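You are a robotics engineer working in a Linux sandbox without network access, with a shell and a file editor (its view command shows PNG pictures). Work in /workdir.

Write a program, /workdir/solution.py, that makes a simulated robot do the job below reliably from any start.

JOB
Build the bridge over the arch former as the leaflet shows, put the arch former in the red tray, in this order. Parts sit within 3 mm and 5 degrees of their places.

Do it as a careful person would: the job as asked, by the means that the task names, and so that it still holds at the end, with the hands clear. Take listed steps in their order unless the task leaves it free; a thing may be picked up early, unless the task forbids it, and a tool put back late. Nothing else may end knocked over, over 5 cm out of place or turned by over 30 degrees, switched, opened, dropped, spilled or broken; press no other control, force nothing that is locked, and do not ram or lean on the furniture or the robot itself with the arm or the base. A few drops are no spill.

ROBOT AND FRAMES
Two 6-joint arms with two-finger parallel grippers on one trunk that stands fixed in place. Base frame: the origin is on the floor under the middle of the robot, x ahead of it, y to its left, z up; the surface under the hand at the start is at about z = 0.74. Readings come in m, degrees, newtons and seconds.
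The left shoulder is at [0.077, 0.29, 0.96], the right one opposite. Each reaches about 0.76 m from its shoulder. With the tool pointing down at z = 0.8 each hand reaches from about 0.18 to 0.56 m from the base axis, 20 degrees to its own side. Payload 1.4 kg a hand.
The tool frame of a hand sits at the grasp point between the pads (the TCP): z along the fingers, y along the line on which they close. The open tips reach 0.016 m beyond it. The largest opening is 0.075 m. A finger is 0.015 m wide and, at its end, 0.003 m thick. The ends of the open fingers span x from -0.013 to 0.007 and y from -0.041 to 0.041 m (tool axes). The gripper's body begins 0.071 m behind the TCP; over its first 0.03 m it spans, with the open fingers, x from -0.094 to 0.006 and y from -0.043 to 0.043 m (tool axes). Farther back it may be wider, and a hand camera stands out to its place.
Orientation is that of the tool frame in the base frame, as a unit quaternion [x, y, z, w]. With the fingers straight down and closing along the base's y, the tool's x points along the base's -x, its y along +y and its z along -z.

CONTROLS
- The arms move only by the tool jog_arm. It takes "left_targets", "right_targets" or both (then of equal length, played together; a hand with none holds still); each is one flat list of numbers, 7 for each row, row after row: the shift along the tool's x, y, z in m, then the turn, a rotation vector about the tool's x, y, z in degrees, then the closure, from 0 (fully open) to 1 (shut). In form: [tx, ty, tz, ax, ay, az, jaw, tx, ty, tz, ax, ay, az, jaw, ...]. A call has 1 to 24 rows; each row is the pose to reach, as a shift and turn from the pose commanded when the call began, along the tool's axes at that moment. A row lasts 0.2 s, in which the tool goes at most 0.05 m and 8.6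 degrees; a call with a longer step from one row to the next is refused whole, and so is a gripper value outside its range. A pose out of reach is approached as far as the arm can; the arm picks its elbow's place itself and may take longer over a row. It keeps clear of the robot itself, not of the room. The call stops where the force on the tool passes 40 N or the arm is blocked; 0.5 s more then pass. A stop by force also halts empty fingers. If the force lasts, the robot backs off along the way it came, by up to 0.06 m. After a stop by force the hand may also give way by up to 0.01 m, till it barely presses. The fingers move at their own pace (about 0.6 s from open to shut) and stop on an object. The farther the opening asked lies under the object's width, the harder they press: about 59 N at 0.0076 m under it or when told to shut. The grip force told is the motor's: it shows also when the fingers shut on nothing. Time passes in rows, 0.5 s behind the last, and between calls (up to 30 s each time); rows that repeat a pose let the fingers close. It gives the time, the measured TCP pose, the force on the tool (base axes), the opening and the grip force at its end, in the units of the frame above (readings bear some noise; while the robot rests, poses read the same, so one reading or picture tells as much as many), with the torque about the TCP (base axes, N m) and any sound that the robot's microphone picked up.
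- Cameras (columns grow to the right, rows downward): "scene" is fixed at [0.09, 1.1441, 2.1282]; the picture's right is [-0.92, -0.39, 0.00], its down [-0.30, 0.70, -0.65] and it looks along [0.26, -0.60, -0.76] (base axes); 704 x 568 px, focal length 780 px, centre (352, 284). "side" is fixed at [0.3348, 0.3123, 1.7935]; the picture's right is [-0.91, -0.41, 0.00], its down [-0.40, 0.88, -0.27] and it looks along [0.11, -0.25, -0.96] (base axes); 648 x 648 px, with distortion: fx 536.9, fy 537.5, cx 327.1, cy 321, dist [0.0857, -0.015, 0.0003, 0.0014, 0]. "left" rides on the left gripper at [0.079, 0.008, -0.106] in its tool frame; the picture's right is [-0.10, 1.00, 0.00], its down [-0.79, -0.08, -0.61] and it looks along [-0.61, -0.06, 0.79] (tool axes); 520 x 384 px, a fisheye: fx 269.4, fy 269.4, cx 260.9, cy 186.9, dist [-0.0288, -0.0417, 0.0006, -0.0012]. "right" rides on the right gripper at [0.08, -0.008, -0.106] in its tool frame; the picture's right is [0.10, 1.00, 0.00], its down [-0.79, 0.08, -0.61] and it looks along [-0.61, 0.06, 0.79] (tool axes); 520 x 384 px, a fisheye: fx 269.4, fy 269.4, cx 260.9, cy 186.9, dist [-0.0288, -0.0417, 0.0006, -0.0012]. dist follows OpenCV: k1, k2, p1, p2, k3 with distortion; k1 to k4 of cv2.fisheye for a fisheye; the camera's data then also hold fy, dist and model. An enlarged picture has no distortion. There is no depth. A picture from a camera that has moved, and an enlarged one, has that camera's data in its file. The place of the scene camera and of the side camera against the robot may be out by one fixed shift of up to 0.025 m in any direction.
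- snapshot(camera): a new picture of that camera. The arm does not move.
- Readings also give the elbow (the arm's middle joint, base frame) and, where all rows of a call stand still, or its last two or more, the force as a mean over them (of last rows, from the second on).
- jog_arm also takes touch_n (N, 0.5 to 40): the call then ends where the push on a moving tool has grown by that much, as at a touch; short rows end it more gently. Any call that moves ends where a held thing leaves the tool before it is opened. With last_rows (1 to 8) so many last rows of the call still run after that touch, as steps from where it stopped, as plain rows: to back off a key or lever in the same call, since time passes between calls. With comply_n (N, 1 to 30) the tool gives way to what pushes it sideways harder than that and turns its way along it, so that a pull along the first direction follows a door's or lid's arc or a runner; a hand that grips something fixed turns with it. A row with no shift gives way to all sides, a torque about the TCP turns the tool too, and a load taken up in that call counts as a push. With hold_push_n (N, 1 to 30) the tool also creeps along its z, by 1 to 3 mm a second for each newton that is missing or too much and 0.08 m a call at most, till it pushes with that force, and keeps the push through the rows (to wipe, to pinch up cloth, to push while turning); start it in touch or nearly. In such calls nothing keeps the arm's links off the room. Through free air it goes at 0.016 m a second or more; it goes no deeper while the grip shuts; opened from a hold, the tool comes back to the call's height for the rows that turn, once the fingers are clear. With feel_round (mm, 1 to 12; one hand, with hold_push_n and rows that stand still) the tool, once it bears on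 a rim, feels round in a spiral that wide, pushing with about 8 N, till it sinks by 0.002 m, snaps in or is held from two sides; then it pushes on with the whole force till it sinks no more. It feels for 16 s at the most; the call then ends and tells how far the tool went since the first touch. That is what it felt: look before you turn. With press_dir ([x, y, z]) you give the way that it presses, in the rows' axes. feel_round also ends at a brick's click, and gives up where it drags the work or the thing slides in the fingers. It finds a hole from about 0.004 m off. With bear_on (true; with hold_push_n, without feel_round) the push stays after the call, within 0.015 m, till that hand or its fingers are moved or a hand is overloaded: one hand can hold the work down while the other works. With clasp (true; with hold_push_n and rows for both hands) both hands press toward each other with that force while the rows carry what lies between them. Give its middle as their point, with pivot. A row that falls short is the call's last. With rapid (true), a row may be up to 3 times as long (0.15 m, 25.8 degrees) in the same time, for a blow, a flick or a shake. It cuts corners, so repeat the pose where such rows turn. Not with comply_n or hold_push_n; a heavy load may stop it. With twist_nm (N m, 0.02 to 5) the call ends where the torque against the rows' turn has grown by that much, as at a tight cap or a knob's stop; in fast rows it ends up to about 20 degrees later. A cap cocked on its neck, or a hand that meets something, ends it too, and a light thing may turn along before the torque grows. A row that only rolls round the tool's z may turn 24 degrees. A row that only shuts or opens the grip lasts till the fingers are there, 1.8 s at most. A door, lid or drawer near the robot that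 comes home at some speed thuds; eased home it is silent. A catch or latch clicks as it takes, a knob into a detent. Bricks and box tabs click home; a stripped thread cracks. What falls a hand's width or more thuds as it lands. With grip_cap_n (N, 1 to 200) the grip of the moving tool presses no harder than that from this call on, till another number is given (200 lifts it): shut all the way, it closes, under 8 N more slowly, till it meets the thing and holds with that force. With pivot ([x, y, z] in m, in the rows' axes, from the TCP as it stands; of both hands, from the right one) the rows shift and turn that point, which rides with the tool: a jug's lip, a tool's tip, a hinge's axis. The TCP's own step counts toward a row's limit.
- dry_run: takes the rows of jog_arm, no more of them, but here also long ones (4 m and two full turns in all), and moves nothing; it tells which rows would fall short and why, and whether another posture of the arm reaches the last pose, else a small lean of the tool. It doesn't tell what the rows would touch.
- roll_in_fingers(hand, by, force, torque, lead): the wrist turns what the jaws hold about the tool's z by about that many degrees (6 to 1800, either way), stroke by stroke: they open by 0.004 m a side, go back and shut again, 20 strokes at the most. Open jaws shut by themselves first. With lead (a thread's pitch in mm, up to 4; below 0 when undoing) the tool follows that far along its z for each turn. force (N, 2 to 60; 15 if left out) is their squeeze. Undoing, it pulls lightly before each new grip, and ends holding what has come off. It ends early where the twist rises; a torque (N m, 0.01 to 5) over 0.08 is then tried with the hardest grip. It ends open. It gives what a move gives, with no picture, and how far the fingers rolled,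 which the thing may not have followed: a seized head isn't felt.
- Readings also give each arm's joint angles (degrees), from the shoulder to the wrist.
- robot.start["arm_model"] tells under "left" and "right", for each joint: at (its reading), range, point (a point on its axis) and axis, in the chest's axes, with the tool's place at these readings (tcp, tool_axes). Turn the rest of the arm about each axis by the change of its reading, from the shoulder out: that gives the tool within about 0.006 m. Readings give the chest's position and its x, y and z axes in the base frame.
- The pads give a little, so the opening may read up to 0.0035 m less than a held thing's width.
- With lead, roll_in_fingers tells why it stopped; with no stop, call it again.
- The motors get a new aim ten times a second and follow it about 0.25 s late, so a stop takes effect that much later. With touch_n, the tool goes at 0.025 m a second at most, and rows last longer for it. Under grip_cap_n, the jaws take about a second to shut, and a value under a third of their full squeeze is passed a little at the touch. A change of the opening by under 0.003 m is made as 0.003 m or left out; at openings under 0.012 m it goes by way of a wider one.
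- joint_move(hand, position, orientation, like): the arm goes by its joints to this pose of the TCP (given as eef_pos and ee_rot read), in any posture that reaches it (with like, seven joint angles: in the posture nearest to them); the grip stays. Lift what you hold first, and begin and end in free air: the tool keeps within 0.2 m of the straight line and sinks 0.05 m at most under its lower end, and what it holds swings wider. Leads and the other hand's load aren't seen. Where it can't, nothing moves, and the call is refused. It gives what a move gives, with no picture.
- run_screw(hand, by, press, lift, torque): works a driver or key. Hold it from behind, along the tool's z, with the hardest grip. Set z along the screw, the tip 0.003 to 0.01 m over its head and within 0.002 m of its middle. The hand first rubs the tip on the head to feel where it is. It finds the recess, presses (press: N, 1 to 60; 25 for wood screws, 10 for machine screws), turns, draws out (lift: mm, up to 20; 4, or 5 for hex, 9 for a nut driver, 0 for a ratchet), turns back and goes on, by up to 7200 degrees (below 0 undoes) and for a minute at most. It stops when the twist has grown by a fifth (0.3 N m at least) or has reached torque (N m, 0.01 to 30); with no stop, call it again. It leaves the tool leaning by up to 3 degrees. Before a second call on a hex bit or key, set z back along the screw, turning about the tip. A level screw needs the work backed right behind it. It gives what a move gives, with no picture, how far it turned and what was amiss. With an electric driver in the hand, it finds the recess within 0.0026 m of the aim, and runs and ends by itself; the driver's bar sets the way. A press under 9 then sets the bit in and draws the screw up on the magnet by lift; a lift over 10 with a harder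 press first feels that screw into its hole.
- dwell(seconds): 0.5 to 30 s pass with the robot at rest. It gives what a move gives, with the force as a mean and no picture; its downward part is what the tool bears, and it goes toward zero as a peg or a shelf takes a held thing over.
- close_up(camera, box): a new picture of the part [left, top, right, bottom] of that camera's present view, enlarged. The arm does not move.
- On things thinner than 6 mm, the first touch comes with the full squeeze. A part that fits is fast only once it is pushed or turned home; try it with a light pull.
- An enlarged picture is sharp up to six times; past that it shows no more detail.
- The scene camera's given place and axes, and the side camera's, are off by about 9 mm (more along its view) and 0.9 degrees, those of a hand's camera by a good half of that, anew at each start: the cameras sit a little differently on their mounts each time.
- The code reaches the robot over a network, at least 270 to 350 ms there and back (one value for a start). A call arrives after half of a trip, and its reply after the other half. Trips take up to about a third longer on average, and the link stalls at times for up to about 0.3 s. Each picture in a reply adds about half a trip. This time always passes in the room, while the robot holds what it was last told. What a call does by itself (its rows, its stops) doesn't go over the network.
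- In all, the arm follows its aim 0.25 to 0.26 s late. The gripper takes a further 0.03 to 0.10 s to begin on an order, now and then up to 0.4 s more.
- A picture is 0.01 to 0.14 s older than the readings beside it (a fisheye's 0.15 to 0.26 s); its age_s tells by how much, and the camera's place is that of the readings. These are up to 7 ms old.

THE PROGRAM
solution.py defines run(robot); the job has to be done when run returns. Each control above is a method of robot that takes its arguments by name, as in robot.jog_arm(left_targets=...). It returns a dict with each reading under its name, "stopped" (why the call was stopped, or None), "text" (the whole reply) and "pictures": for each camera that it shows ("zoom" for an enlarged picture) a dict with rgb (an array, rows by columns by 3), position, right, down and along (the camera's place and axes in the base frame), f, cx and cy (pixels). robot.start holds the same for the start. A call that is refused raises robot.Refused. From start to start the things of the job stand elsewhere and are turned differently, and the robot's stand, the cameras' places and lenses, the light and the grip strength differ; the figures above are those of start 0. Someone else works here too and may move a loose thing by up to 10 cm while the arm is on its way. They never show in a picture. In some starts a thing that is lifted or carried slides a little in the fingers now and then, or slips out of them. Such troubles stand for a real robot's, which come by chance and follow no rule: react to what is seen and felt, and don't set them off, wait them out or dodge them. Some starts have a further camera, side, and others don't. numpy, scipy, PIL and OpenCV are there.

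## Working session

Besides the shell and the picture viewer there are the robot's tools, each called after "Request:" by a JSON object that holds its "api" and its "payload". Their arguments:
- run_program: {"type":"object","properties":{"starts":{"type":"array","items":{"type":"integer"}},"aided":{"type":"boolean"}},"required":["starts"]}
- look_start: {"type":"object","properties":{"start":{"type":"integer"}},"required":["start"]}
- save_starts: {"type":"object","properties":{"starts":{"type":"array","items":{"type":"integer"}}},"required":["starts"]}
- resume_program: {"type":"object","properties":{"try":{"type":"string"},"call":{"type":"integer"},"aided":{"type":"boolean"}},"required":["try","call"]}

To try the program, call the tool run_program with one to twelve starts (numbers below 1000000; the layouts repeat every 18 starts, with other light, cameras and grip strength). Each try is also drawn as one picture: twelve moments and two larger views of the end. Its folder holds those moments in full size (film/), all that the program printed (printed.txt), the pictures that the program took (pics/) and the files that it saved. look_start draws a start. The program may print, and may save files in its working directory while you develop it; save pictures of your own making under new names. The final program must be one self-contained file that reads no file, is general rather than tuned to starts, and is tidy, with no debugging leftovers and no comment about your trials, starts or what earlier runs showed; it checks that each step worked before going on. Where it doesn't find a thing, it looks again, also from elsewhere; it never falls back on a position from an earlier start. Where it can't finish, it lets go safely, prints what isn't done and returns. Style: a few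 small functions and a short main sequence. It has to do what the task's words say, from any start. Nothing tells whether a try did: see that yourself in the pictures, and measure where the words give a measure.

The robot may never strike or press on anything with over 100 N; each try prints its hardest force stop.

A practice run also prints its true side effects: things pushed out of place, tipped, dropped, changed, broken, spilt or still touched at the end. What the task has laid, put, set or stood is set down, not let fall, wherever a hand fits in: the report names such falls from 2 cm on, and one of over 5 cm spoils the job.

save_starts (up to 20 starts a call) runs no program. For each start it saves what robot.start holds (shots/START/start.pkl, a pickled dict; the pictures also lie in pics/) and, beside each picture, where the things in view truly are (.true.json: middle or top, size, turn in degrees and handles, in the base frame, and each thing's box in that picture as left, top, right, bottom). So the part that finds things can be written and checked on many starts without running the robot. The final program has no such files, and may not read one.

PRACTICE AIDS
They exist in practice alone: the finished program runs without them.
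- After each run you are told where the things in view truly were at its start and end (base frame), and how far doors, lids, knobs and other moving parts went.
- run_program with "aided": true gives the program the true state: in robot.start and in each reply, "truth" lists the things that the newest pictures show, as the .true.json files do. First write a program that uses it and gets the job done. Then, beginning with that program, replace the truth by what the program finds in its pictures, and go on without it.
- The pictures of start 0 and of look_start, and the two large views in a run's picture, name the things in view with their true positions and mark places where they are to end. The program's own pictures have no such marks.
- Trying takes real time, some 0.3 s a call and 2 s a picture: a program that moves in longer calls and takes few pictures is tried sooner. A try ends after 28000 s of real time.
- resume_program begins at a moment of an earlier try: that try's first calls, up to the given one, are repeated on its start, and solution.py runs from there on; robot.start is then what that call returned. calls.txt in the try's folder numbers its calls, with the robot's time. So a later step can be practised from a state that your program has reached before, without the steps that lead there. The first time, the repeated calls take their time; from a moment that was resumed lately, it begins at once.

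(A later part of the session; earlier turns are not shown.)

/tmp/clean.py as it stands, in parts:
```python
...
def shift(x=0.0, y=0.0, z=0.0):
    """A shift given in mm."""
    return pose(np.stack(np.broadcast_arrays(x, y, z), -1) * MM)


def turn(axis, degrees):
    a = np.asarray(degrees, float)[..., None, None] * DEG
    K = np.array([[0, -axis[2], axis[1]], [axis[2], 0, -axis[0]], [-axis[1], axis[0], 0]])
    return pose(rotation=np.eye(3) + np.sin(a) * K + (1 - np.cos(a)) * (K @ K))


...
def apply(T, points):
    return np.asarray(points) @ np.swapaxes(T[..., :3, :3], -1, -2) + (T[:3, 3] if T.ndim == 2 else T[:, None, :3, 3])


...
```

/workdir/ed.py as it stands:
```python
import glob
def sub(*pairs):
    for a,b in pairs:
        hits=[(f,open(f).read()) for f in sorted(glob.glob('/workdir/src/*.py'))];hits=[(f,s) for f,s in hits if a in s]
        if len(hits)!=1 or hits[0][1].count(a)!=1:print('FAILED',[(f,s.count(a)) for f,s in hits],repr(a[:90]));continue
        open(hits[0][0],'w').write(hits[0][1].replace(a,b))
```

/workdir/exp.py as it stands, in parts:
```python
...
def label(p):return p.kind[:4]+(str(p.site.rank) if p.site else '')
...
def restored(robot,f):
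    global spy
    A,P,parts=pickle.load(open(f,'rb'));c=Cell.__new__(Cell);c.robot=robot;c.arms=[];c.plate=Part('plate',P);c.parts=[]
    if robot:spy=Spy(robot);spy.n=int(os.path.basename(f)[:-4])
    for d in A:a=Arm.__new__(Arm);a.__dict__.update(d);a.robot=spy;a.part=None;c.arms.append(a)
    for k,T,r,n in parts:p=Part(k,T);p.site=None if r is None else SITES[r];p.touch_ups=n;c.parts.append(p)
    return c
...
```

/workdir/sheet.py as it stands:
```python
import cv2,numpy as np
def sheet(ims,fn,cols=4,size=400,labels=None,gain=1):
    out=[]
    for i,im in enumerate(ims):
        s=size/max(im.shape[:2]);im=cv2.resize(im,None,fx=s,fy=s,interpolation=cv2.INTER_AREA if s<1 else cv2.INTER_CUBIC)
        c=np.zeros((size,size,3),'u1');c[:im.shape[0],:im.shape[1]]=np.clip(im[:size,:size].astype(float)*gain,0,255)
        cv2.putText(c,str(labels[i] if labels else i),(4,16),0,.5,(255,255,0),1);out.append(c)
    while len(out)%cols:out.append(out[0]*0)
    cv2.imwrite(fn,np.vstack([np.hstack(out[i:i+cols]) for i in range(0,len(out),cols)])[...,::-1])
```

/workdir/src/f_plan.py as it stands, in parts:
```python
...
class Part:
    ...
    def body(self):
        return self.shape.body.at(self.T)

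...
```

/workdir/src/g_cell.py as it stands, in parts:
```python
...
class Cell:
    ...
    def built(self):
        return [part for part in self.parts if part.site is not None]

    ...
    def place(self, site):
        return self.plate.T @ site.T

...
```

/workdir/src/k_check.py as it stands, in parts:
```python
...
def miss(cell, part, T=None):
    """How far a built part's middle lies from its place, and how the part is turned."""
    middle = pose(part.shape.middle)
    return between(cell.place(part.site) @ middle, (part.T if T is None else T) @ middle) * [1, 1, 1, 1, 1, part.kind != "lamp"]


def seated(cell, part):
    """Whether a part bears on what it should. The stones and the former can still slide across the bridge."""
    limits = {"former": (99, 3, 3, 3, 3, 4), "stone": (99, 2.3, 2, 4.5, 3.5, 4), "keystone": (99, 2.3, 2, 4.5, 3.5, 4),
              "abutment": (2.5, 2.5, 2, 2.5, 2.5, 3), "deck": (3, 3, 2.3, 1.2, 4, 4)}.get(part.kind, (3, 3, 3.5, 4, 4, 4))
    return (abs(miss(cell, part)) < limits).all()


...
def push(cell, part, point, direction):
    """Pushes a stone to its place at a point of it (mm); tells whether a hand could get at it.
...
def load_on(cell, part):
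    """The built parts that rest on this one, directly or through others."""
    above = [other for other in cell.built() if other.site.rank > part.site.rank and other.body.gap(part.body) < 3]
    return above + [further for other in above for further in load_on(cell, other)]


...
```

View /workdir/runs/043_start312/film.png

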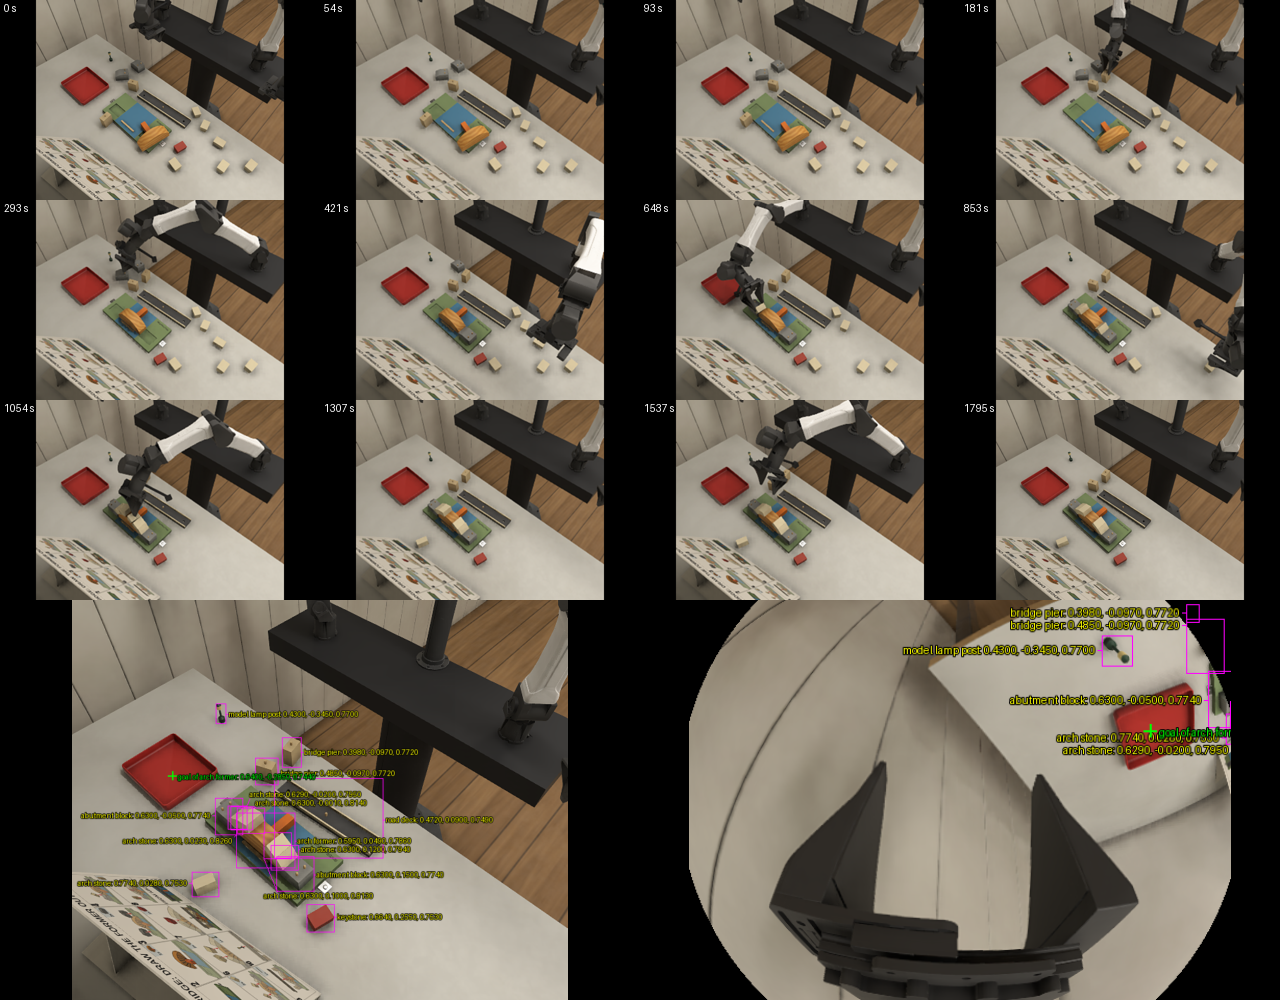

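```bash
cd /workdir && sed -n '351,468p' runs/043_start312/log.txt | grep -v '#' | cut -c1-260 | awk 'NR<200' | grep -E 'MOVE|goal|miss|SITS|FUSED|PUSH|REPICK|TROUBLE|TRUTH' | sed -E 's/f0\([^)]*\) a1\([^)]*\) a2\([^)]*\) s3\([^)]*\) s4\([^)]*\)//' | tail -50; sed -n '463,468p' runs/043_start312/log.txt | cut -c1-200; for r in 313 329 330 297 298; do echo == $r; grep -E 'INJECT|REPICK|PUSH|FUSED deck|STEP [345]|END|CRASH' runs/043_start$r/log.txt | cut -c1-150; done
```

```text
[376] MOVE left stone w44 twist 0 from [393.65 226.56] to [628.21  77.28 818.34] last=True tilt 14 lean d44 real 2265 cpu 191 sim 967
[387]   goal [ -0.65   0.     5.32  -0.   -14.    -0.  ] 6.06378865466489
[389] hover miss [ 0.64 -1.65 -1.08  0.66 -0.09  0.5 ]
[394] end miss [-1.5  -1.77 -0.07  0.04  0.27 -0.24] 1.1
[399] SITS ston8 [ 0.4  -1.8   1.1  -0.1  -1.94 -5.95] 0.9 84
[399] SITS ston6 [ 1.32  0.17 -0.03  0.09 -0.05  0.03] 0.82 92
[399] TRUTH  s5(-1,-0.2,-0.3 y90 t36) s6(1,-0.8,-0.3 y90 t36) s7(-2,0.7,0.4 y-89 t18) s8(0,-3.7,0.4 y-97 t18)
[401] SITS ston8 [-0.39 -2.88  1.52 -0.44 -2.39 -5.93] 0.8 150
[401] TRUTH  s5(-1,-0.2,-0.3 y90 t36) s6(1,-0.8,-0.3 y90 t36) s7(-2,0.7,0.4 y-89 t18) s8(0,-3.7,0.4 y-97 t18)
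[403] SITS ston8 [-0.46 -1.17  1.86 -0.38 -2.39 -5.8 ] 0.77 149
[403] TRUTH  s5(-1,-0.2,-0.3 y90 t36) s6(1,-0.8,-0.3 y90 t36) s7(-2,0.7,0.4 y-89 t18) s8(0,-3.7,0.4 y-97 t18)
[406] SITS ston8 [ 0.24 -2.22  1.43  0.03 -2.1  -5.08] 0.81 137
[406] TRUTH  s5(-1,-0.2,-0.3 y90 t36) s6(1,-0.8,-0.3 y90 t36) s7(-2,0.7,0.4 y-89 t18) s8(0,-3.7,0.4 y-97 t18)
[406] FUSED ston8 [-0.01 -2.04  1.52 -0.26 -2.29 -5.6 ] 3
[406] PUSH ston8 [-0.01 -2.04  1.52 -0.26 -2.29 -5.6 ] [-0.   -0.31 -0.95] left 40 0 -60 2.5
[418] SITS ston8 [ 0.68 -3.21  0.78 -0.07 -1.81 -5.3 ] 0.84 95
[418] SITS ston6 [ 2.81 -1.33 -1.27 -0.47 -0.39  0.17] 0.81 93
[418] TRUTH  s5(-1,-0.2,-0.3 y90 t36) s6(1,-0.8,-0.3 y90 t36) s7(-2,0.7,0.4 y-89 t18) s8(0,-3.7,0.4 y-97 t18)
[420] SITS ston8 [-0.3  -0.98  1.58 -0.19 -1.53 -5.44] 0.75 147
[420] TRUTH  s5(-1,-0.2,-0.3 y90 t36) s6(1,-0.8,-0.3 y90 t36) s7(-2,0.7,0.4 y-89 t18) s8(0,-3.7,0.4 y-97 t18)
[422] SITS ston8 [-0.53 -2.89  1.55 -0.28 -2.61 -5.92] 0.8 148
[422] TRUTH  s5(-1,-0.2,-0.3 y90 t36) s6(1,-0.8,-0.3 y90 t36) s7(-2,0.7,0.4 y-89 t18) s8(0,-3.7,0.4 y-97 t18)
[424] SITS ston8 [ 0.42 -2.37  1.16 -0.05 -2.06 -5.08] 0.82 136
[424] TRUTH  s5(-1,-0.2,-0.3 y90 t36) s6(1,-0.8,-0.3 y90 t36) s7(-2,0.7,0.4 y-89 t18) s8(0,-3.7,0.4 y-97 t18)
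[424] FUSED ston8 [-0.01 -1.97  1.41 -0.17 -2.07 -5.48] 3
[426] SITS ston6 [ 1.23  1.03 -0.37 -0.29 -0.3  -0.1 ] 0.79 101
[426] TRUTH  s5(-1,-0.2,-0.3 y90 t36) s6(1,-0.8,-0.3 y90 t36) s7(-2,0.7,0.4 y-89 t18) s8(0,-3.7,0.4 y-97 t18)
[428] SITS ston6 [ 1.7   0.98 -0.35 -0.23 -0.29 -0.14] 0.75 99
[428] TRUTH  s5(-1,-0.2,-0.3 y90 t36) s6(1,-0.8,-0.3 y90 t36) s7(-2,0.7,0.4 y-89 t18) s8(0,-3.7,0.4 y-97 t18)
[431] SITS ston6 [ 1.98 -0.07 -0.35  0.16 -1.17  0.68] 0.86 99
[431] TRUTH  s5(-1,-0.2,-0.3 y90 t36) s6(1,-0.8,-0.3 y90 t36) s7(-2,0.7,0.4 y-89 t18) s8(0,-3.7,0.4 y-97 t18)
[431] FUSED ston6 [ 0.97  0.9   0.16 -0.12 -0.58  0.15] 3
[431] PUSH ston8 [-0.01 -1.97  1.41 -0.17 -2.07 -5.48] [-0.   -0.31 -0.95] left 40 0 -60 2.5
[443] SITS ston8 [-1.32 -1.49  2.14  0.43 -1.52 -6.53] 0.79 105
[443] SITS ston6 [ 0.66 -0.    0.15  0.06  0.13  0.  ] 0.74 95
[443] TRUTH  s5(-1,-0.2,-0.3 y90 t36) s6(1,-0.8,-0.3 y90 t36) s7(-2,0.7,0.4 y-89 t18) s8(0,-3.7,0.4 y-97 t18)
[445] SITS ston8 [-0.03 -0.85  1.44 -0.3  -1.63 -5.62] 0.77 147
[445] TRUTH  s5(-1,-0.2,-0.3 y90 t36) s6(1,-0.8,-0.3 y90 t36) s7(-2,0.7,0.4 y-89 t18) s8(0,-3.7,0.4 y-97 t18)
[447] SITS ston8 [-0.25 -0.96  1.88 -0.54 -2.52 -6.  ] 0.77 152
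[447] TRUTH  s5(-1,-0.2,-0.3 y90 t36) s6(1,-0.8,-0.3 y90 t36) s7(-2,0.7,0.4 y-89 t18) s8(0,-3.7,0.4 y-97 t18)
[450] SITS ston8 [ 0.34 -2.25  1.02 -0.15 -2.13 -4.86] 0.79 120
[450] TRUTH  s5(-1,-0.2,-0.3 y90 t36) s6(1,-0.8,-0.3 y90 t36) s7(-2,0.7,0.4 y-89 t18) s8(0,-3.7,0.4 y-97 t18)
[450] FUSED ston8 [-0.89 -0.99  2.16 -0.33 -2.09 -5.49] 3
[450] REPICK ['ston8']
[450] MOVE left stone w44 twist -18 from [628.03  76.22] to [627.79  77.28 819.82] last=True tilt 18 lean u22 real 2542 cpu 216 sim 1134
[459] TROUBLE the fingers did not close flat on the stone
[450] MOVE left stone w44 twist -18 from [628.03  76.22] to [627.79  77.28 819.82] last=True tilt 18 lean u22 real 2542 cpu 216 sim 1134
[452]    #208 lying stone 0.79 282 [ 0.97  0.42 -1.18  0.27 -0.2  -0.31]
[454] restless [-0.73  0.06 -0.39 -0.06  0.12 -0.02]
[455]    #209 lying stone 0.75 280 [-0.26 -0.47 -0.59  0.3   0.18  0.04]
[459] TROUBLE the fingers did not close flat on the stone
[465]    #210 bridge plate 0.55 1002 [-0.73  1.23  1.43 -0.1  -0.07 -0.15]
== 313
[460] INJECT deck ((-2.5, 0, 0), 1)
[478] FUSED deck12 [-0.05  0.18  0.09  0.1   0.06 -0.06] 3
[523] STEP 3
[567] STEP 4
[618] STEP 5
[639] END [] real 3789 cpu 417
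== 329
[476] INJECT deck ((-2.5, 0, 0), 0)
[497] FUSED deck12 [-0.18  0.25  0.29  0.   -0.06  0.09] 3
[557] STEP 3
[603] STEP 4
[659] PUSH keys9 [-3.18  0.    0.    0.    0.    0.  ] [1. 0. 0.] left 40 0 -90 2.5
[698] PUSH keys9 [-3.53  0.    0.    0.    0.    0.  ] [1. 0. 0.] left 40 0 -90 2.5
[738] PUSH keys9 [-3.27  0.    0.    0.    0.    0.  ] [1. 0. 0.] left 40 0 -90 2.5
[779] PUSH keys9 [-2.4  0.   0.   0.   0.   0. ] [1. 0. 0.] left 40 0 -90 2.5
[818] STEP 5
[839] END ['keys9'] real 4299 cpu 325
== 330
[147] REPICK ['abut1']
[433] PUSH ston8 [2.5 0.  0.  0.  0.  0. ] [-1. -0. -0.] left 15 -15 90 3.25
[491] PUSH keys9 [ 1.85 -0.15  1.31 -0.43 -4.94  0.73] [-0. -0. -1.] left 40 0 0 4.0
[528] PUSH ston3 [1.95 0.   0.   0.   0.   0.  ] [-1. -0. -0.] right 15 30 -90 4.5
[592] INJECT deck ((-2, 0, -0.9), 1)
[614] FUSED deck12 [ 0.85  0.5   0.27  0.03 -0.08  0.19] 3
[670] STEP 3
[716] STEP 4
[782] STEP 5
[803] END [] real 4070 cpu 311
== 297
[382] FUSED deck12 [ 0.05  0.26  0.23  0.11  0.03 -0.03] 3
[423] STEP 3
[464] STEP 4
[517] PUSH ston8 [-6.01  0.    0.    0.    0.    0.  ] [1. 0. 0.] right 20 0 90 3.0
[550] PUSH ston7 [-2.15  0.    0.    0.    0.    0.  ] [1. 0. 0.] left 20 0 -90 3.0
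[585] PUSH keys9 [-2.47  0.    0.    0.    0.    0.  ] [1. 0. 0.] right 40 0 90 2.5
[624] STEP 5
[646] END [] real 3418 cpu 247
== 298
[185] PUSH ston3 [-2.74  0.    0.    0.    0.    0.  ] [1. 0. 0.] right 10 0 90 3.25
[411] PUSH keys9 [-1.96 -0.14  1.11 -0.22 -3.97 -0.27] [-0. -0. -1.] right 30 0 90 1.75
[519] FUSED deck12 [ 1.48 -0.25  0.45  0.05  0.11 -0.09] 3
[567] STEP 3
[614] STEP 4
[667] PUSH ston7 [-5.06  0.    0.    0.    0.    0.  ] [1. 0. 0.] left 30 0 -90 2.75
[704] STEP 5
[726] END [] real 3881 cpu 283
```

```bash
cd /workdir && cat src/h_hands.py | sed -n 1,170p
```

```text
# ---------------------------------------------------------------- going about, taking up and letting go

RAISE = np.array([0, -1, 0, 1, 0, 0])
LYING = (5, 5, 1.5, 0.7, 0.7, 5)                  # how far a part on the table may be from where it was last seen
LEANING = (6, 7)
SLIDES = np.array([shift(x, 0, z) for x, z in itertools.product(range(-20, 21, 10), repeat=2) if 0 < np.hypot(x, z) < 25])


def go(cell, arm, T):
    """Takes the hand to T by the joints, as high as it needs to keep clear of all things; a load stays low, lest it fall far."""
    floor = TABLE.at(shift(z=6 if arm.part else 60))
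    obstacles = Body.joined([floor, LEAFLET.at(cell.plate.T), *cell.bodies(without=arm.part)] if cell.plate else [floor])
    load = [arm.part.shape.body.at(arm.held)] if arm.part else []
    start, end = joint_angles(arm.side, arm.aim)[0], arm.joints(T)

    @functools.cache
    def leg(a, b):
        far = apart(*frames(arm.side, np.array([a, b]))[-1])
        length = far[0] + 2 * far[1]
        q = np.linspace(a, b, int(length / 25) + 3)
        gaps = [arm.body(tool, arm.width, load).gap(obstacles) for tool in arm.true_pose(frames(arm.side, q)[-1], arm.errors)]
        cramped = np.clip(-arm.trunk_room(frames(arm.side, q)[-1]), 0, None)
        return length * (1 + np.mean(np.clip(25 - np.array(gaps), 0, None) ** 2 + cramped ** 2) / 10)

    def raised(q, degrees):
        return tuple(np.clip(q + RAISE * degrees, *LIMITS.T))

    ways = [[tuple(start), raised(start, a), raised(end, b), tuple(end)]
            for a, b in itertools.product((0, 3, 7, 13, 24), repeat=2)]
    arm.follow(min(ways, key=lambda way: sum(map(leg, way, way[1:])))[1:])


def park(cell, arm):
    parking = shift(300, 510 * arm.side, 1000) @ turn(Z, 40 * arm.side) @ turn(Y, -15) @ DOWN
    if apart(arm.tool, parking)[0] > 60:
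        go(cell, arm, parking)


def travel(cell, arm, T):
    """Goes to T once the other arm is out of the way."""
    park(cell, next(other for other in cell.arms if other is not arm))
    go(cell, arm, T)


def backed(T, distance):
    return pose(upward(T) * distance * MM) @ T


def lookalikes(part, downs):
    """For each of these ways to lie, the poses that are most like the part's present one."""
    ground = pose([*part.middle[:2], part.body.corners[:, 2].min()])
    for down in downs:
        poses = ground @ turn(Z, np.arange(0, 360, 5)) @ resting(part.kind, down)
        distances = np.linalg.norm(apply(poses, part.shape.body.corners)[:, :, None] - part.body.corners, axis=3)
        yield from poses[distances.min(2).mean(1).argmin() - np.array([0, 36])]


def find_again(cell, arm, part):
    """Updates a lying part's pose from a close look, which also shows whether it lies on another face or leans on something."""
    view, others = arm.look(part.body.corners, 25), cell.bodies(without=part)
    spread = np.array((1.5, 1) if on_bridge(part) else LYING)
    fit = Fit(part.shape, part.T, view, spread, arm.blockers() + others)
    if fit.score < 0.55:
        fit = fit.or_better([part.T], 2.5 * spread, 1.3)
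    if part in cell.loose() and not on_bridge(part):
        upright, rests = part.T[2, 2] > 0.99, RESTS[part.kind]
        if fit.score < 0.7 or not upright:
            fit = fit.or_better(lookalikes(part, rests), LYING, 1.3 if upright else 1.02)
        if fit.score < 0.7 and part.kind != "deck" and part.body.gap(Body.joined(others)) < 8:
            fit = fit.or_better(lookalikes(part, leanings(rests)), LEANING, 1.3)
    note("lying", part, fit)
    if fit.score < (0.33 if part.kind == "tray" else 0.45):
        raise Trouble(f"the {part.kind} is not where it was seen")
    part.T = fit.T


def check_grip(move):
    if not -5 < move.arm.width - move.width < 3:
        raise Trouble(f"the fingers are {move.arm.width:.0f} mm apart, which does not suit the {move.part.kind}")


def check_hold(cell, move, view, carried=False):
    """Measures how the held part sits in the fingers; one that was carried may have slid far between them.

    The deck is seen from its end, where a roll or a long slide hardly shows; the pads keep it square.
    The lamp is as dark as the deck behind it, so its edges show faintly.
    """
    arm, part = move.arm, move.part
    guess, spread = arm.tool @ arm.held, (1.5, 1.5, 1.5, 1.5, 0.05 if part.kind == "deck" else 1.5, 1.5)
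    slid = arm.tool @ SLIDES @ arm.held if carried and part.kind != "deck" else ()
    fit = best_fit(part.shape, guess, view, spread, arm.blockers() + cell.bodies(without=part), axes=guess[:3, :3], others=slid)
    note("held", part, fit)
    if fit.score < (0.25 if part.kind == "lamp" else 0.4):
        raise Trouble(f"the {part.kind} does not show in the fingers")
    part.T, arm.held = fit.T, inv(arm.tool) @ fit.T


def reach_round(cell, move):
    """Brings the open fingers round the part. Gives False where the part turns out to lie otherwise than planned."""
    arm, part, planned = move.arm, move.part, move.tool
    arm.opening = move.opening
    travel(cell, arm, backed(move.tool, 50))
    for distance in (16, 0):
        find_again(cell, arm, part)
        if (np.array(apart(planned, move.tool)) > 8).any():
            return False
        arm.move(backed(move.tool, distance), pace=8 if distance else 4)
        if apart(arm.tool, backed(move.tool, distance))[0] > 5:
            raise Trouble(f"the fingers met something on their way to the {part.kind}")
    return True


def take_hold(move, force=200):
    arm, part = move.arm, move.part
    arm.grip(0, touching=True, grip_cap_n=force)
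    if not -5 < arm.width - move.width < 3:
        let_go(arm, move.opening)
        raise Trouble(f"the fingers did not close flat on the {part.kind}")
    arm.part, arm.held = part, inv(arm.tool) @ move.tool @ inv(move.grasp)


def let_go(arm, opening):
    """Opens the fingers and lifts them clear."""
    arm.part = None
    arm.grip(opening, rows=4, touching=True)
    arm.move(backed(arm.tool, 45), pace=6)


def set_down(arm, goal, opening):
    arm.move(shift(z=-1.5) @ goal @ inv(arm.held), pace=5, touching=True)
    arm.part.T = goal
    let_go(arm, opening)


def lay_down(cell, move):
    """Lays the held part at the move's goal, on the table or in the tray."""
    arm = move.arm
    travel(cell, arm, shift(z=35) @ move.goal @ inv(arm.held))
    check_grip(move)
    check_hold(cell, move, arm.look(move.part.body.corners, 30), carried=True)
    if move.last:
        tray = cell.of_kind("tray")[0]
        before = tray.T
        find_again(cell, arm, tray)
        move.goal = tray.T @ inv(before) @ move.goal
    tool = move.goal @ inv(arm.held)
    if not cell.easiest([arm], tool[None], 0, [arm.width, move.opening], move.part, least=-2):
        raise Trouble(f"the {move.part.kind} sits too far askew in the fingers")
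    set_down(arm, move.goal, move.opening)


def put_aside(cell, arm):
    """Lays whatever the fingers hold on a free spot of the table, the way it hangs."""
    part, opening = arm.part, min(OPEN, arm.width + SPARE)
    stages = cell.stages(part, [-part.T[2, :3]])
    hand = apply(stages @ inv(arm.held), Planner.HAND_CORNERS)[..., 2].min(-1)
    stages = shift(z=np.clip((TABLE_Z - hand) / MM + 3, 0, None)) @ stages
    choice = cell.easiest([arm], stages @ inv(arm.held), apart(stages, part.T)[0] / 100, opening, part)
    if not choice:
        raise Trouble(f"there is no room to lay the {part.kind} down")
    travel(cell, arm, shift(z=35) @ stages[choice[1]] @ inv(arm.held))
    set_down(arm, stages[choice[1]], opening)
```

```bash
cd /workdir && export OMP_NUM_THREADS=1 OPENBLAS_NUM_THREADS=1 && cp -r src old/src_ctx13a && cat > /tmp/e.py <<'EOF'
from ed import sub
sub(('''def set_right(cell, part):
''','''def close_joint(cell, part):
    """Pushes a stone that lies flat on the former, but apart from the one below it, down the arch; tells whether it did."""
    off, outward = miss(cell, part), np.sign(part.site.T[1, 3])
    down = outward * cell.place(part.site)[:3, 1]
    gapes = off[:3] @ down < -1.5 and abs(off[4]) < 4
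    return gapes and not load_on(cell, part) and push(cell, part, (0, -14.5 * outward, 18), down)


def set_right(cell, part):
'''),
('''        if push(cell, part, (0, 0, 25.8), -cell.place(part.site)[:3, 2]):
''','''        if part.touch_ups == 1 and close_joint(cell, part) or push(cell, part, (0, 0, 25.8), -cell.place(part.site)[:3, 2]):
'''),
('''    """How many mm a part may seem to stand proud though it is home. A tipped deck that misses its pegs stays only a little higher."""
''','''    """How many mm a part may seem to stand proud though it is home. A tipped deck that misses its pegs is hardly higher."""
'''))
EOF
PYTHONPATH=.:$PYTHONPATH python3 /tmp/e.py; ls runs/043_start312/snaps | sort -n | tr '\n' ' '; cat > /tmp/t.py <<'EOF'
import exp
from exp import *
class Stop(Exception):pass
def travel(cell,arm,T): raise Stop(arm.name,T)
exp.travel=travel
c=restored(None,'/workdir/runs/043_start312/snaps/406.pkl')
p=[p for p in c.built() if p.site.rank==8][0];print(miss(c,p),seated(c,p),[label(q) for q in load_on(c,p)])
p.touch_ups=1
try:print(exp.set_right(c,p))
except Stop as e:
    T=e.args[1]@shift(z=35);print(e.args[0],'ready tip in stone frame',apply(inv(c.place(p.site))@T,np.array([0,0,16])*MM)/MM, 'tool z',T[:3,2])
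    arm=[a for a in c.arms if a.name==e.args[0]][0]
    for z in (0,-10,-20,-35):print(z,[round(float(arm.body(T@shift(z=z),0).gap(q.body)),1) for q in c.built() if q.site.rank in(0,6,7,8)])
for rank in (3,4,5,6,7):
    c=restored(None,'/workdir/runs/043_start312/snaps/406.pkl');c.parts=[q for q in c.parts if not q.site or q.site.rank<=rank]
    p=[p for p in c.built() if p.site.rank==rank][0];o=np.sign(p.site.T[1,3]);p.T=c.place(p.site)@shift(0,-3*o,0)@turn(Z,6);p.touch_ups=1
    try:print(rank,exp.close_joint(c,p))
    except Stop as e:
        T=e.args[1]@shift(z=35);arm=[a for a in c.arms if a.name==e.args[0]][0]
        print(rank,'gaps',[[round(float(arm.body(T@shift(z=z),0).gap(q.body)),1) for q in c.built() if q.site.rank in(0,rank)] for z in (0,-15,-35)])
EOF
PYTHONPATH=.:$PYTHONPATH timeout 100 python3 /tmp/t.py
```

```text
62.pkl 74.pkl 87.pkl 109.pkl 115.pkl 117.pkl 144.pkl 183.pkl 198.pkl 220.pkl 234.pkl 256.pkl 281.pkl 284.pkl 299.pkl 322.pkl 347.pkl 376.pkl 406.pkl 431.pkl 450.pkl 488.pkl 531.pkl 540.pkl 568.pkl 602.pkl 630.pkl 658.pkl [-0.01 -2.04  1.52 -0.26 -2.29 -5.6 ] False []
[0] PUSH ston8 [-0.01 -2.04  1.52 -0.26 -2.29 -5.6 ] [ 0.    0.95 -0.31] left 40 0 0 4.0
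left ready tip in stone frame [  0.   -25.91  18.  ] tool z [ 0.64  0.   -0.77]
0 [17.8, 14.2, 6.0, 35.6]
-10 [25.4, 15.5, 7.8, 39.0]
-20 [33.1, 16.6, 9.6, 42.4]
-35 [44.6, 18.3, 16.1, 47.5]
3 False
4 False
[0] PUSH ston5 [ 0.    2.43  1.76  0.   -3.53  4.85] [-0.   -0.81 -0.59] left 40 0 60 6.25
5 gaps [[20.8, 5.1], [31.7, 11.1], [46.3, 20.7]]
[0] PUSH ston6 [ 0.   -2.43  1.76 -0.    3.53  4.85] [ 0.    0.81 -0.59] left 40 0 30 4.25
6 gaps [[17.1, 5.3], [28.0, 9.4], [42.6, 19.8]]
[0] PUSH ston7 [ 0.    2.85  0.93  0.   -1.85  5.71] [-0.   -0.95 -0.31] left 40 0 0 4.0
7 gaps [[18.0, 5.8], [29.5, 8.5], [44.8, 16.6]]
```

```bash
cd /workdir && export OMP_NUM_THREADS=1 OPENBLAS_NUM_THREADS=1 && python3 build.py solution.py 2>&1 | tail -5; wc -l solution.py; awk 'length>131{print FILENAME": "FNR": "length}' solution.py; grep -n -E 'trace|note\(|keep\(|truth|open\(|pickle|import ' solution.py; tail -32 solution.py; sed -n 1,60p mock.py | grep -n -E 'argv|solution|import'
```

```text
unused insert y
unused insert yaw
unused fill place
unused empty_sites cell
1884 lines; longest 133
1884 solution.py
solution.py: 1394: 133
6:import collections
7:import contextlib
8:import functools
9:import itertools
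11:import cv2
12:import numpy as np
13:from scipy import ndimage
14:from scipy.spatial import ConvexHull
15:from scipy.spatial.transform import Rotation
        except (Trouble, cell.robot.Refused) as trouble:
            print(f"Setback: {trouble}.")
            last = trouble
    raise Trouble(last)


STEPS = {
    "finding the parts": get_bearings,
    "building the arch": functools.partial(build, sites=ARCH),
    "setting piers, deck and lamp": functools.partial(build, sites=SITES),
    "drawing the former out": draw_out,
    "checking the bridge": check_bridge,
    "putting the former in the tray": put_away,
}


def run(robot):
    cell = Cell(robot)
    for done, step in enumerate(STEPS.values()):
        try:
            persevere(cell, step)
        except Trouble as trouble:
            print(f"Not done: {', '.join(list(STEPS)[done:])}. The trouble: {trouble}.")
            break
    else:
        astray = [part for part in cell.built() if not seated(cell, part) or abs(miss(cell, part)[0]) > 3]
        wrong = [part.kind for part in astray + empty_sites(cell, SITES[1:])]
        print(f"Not in place: {', '.join(wrong)}." if wrong else "The bridge stands and the former lies in the tray.")
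    with contextlib.suppress(Trouble, cell.robot.Refused):
        free_hands(cell)
        for arm in cell.arms:
            park(cell, arm)
2:import exp,sys
3:from exp import *
4:L=int(sys.argv[1]);exp.START=L;inject=sys.argv[2:] 
47:import resource;print('rss',resource.getrusage(resource.RUSAGE_SELF).ru_maxrss//1024)
```

```bash
cd /workdir && export OMP_NUM_THREADS=1 OPENBLAS_NUM_THREADS=1 && cat > /tmp/e.py <<'EOF'
from ed import sub
sub(('''    return [part for part in cell.built() if not seated(cell, part) or "stone" in part.kind and not low < miss(cell, part)[0] < high]
''','''    return [part for part in cell.built()
            if not seated(cell, part) or "stone" in part.kind and not low < miss(cell, part)[0] < high]
'''))
EOF
sed -n 1394p solution.py; PYTHONPATH=.:$PYTHONPATH python3 /tmp/e.py; python3 build.py solution.py 2>&1 | tail -1; python3 -c "import solution; print('imports')"; cp solution.py old/solution_044.py; timeout 100 python3 mock.py 6 2>&1 | tail -3
```

```text
    return [part for part in cell.built() if not seated(cell, part) or "stone" in part.kind and not low < miss(cell, part)[0] < high]
1885 lines; longest 131
imports
The bridge stands and the former lies in the tray.
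calls 437 pics 149 rows 3130 cpu 59.174419771 True
rss 165
```

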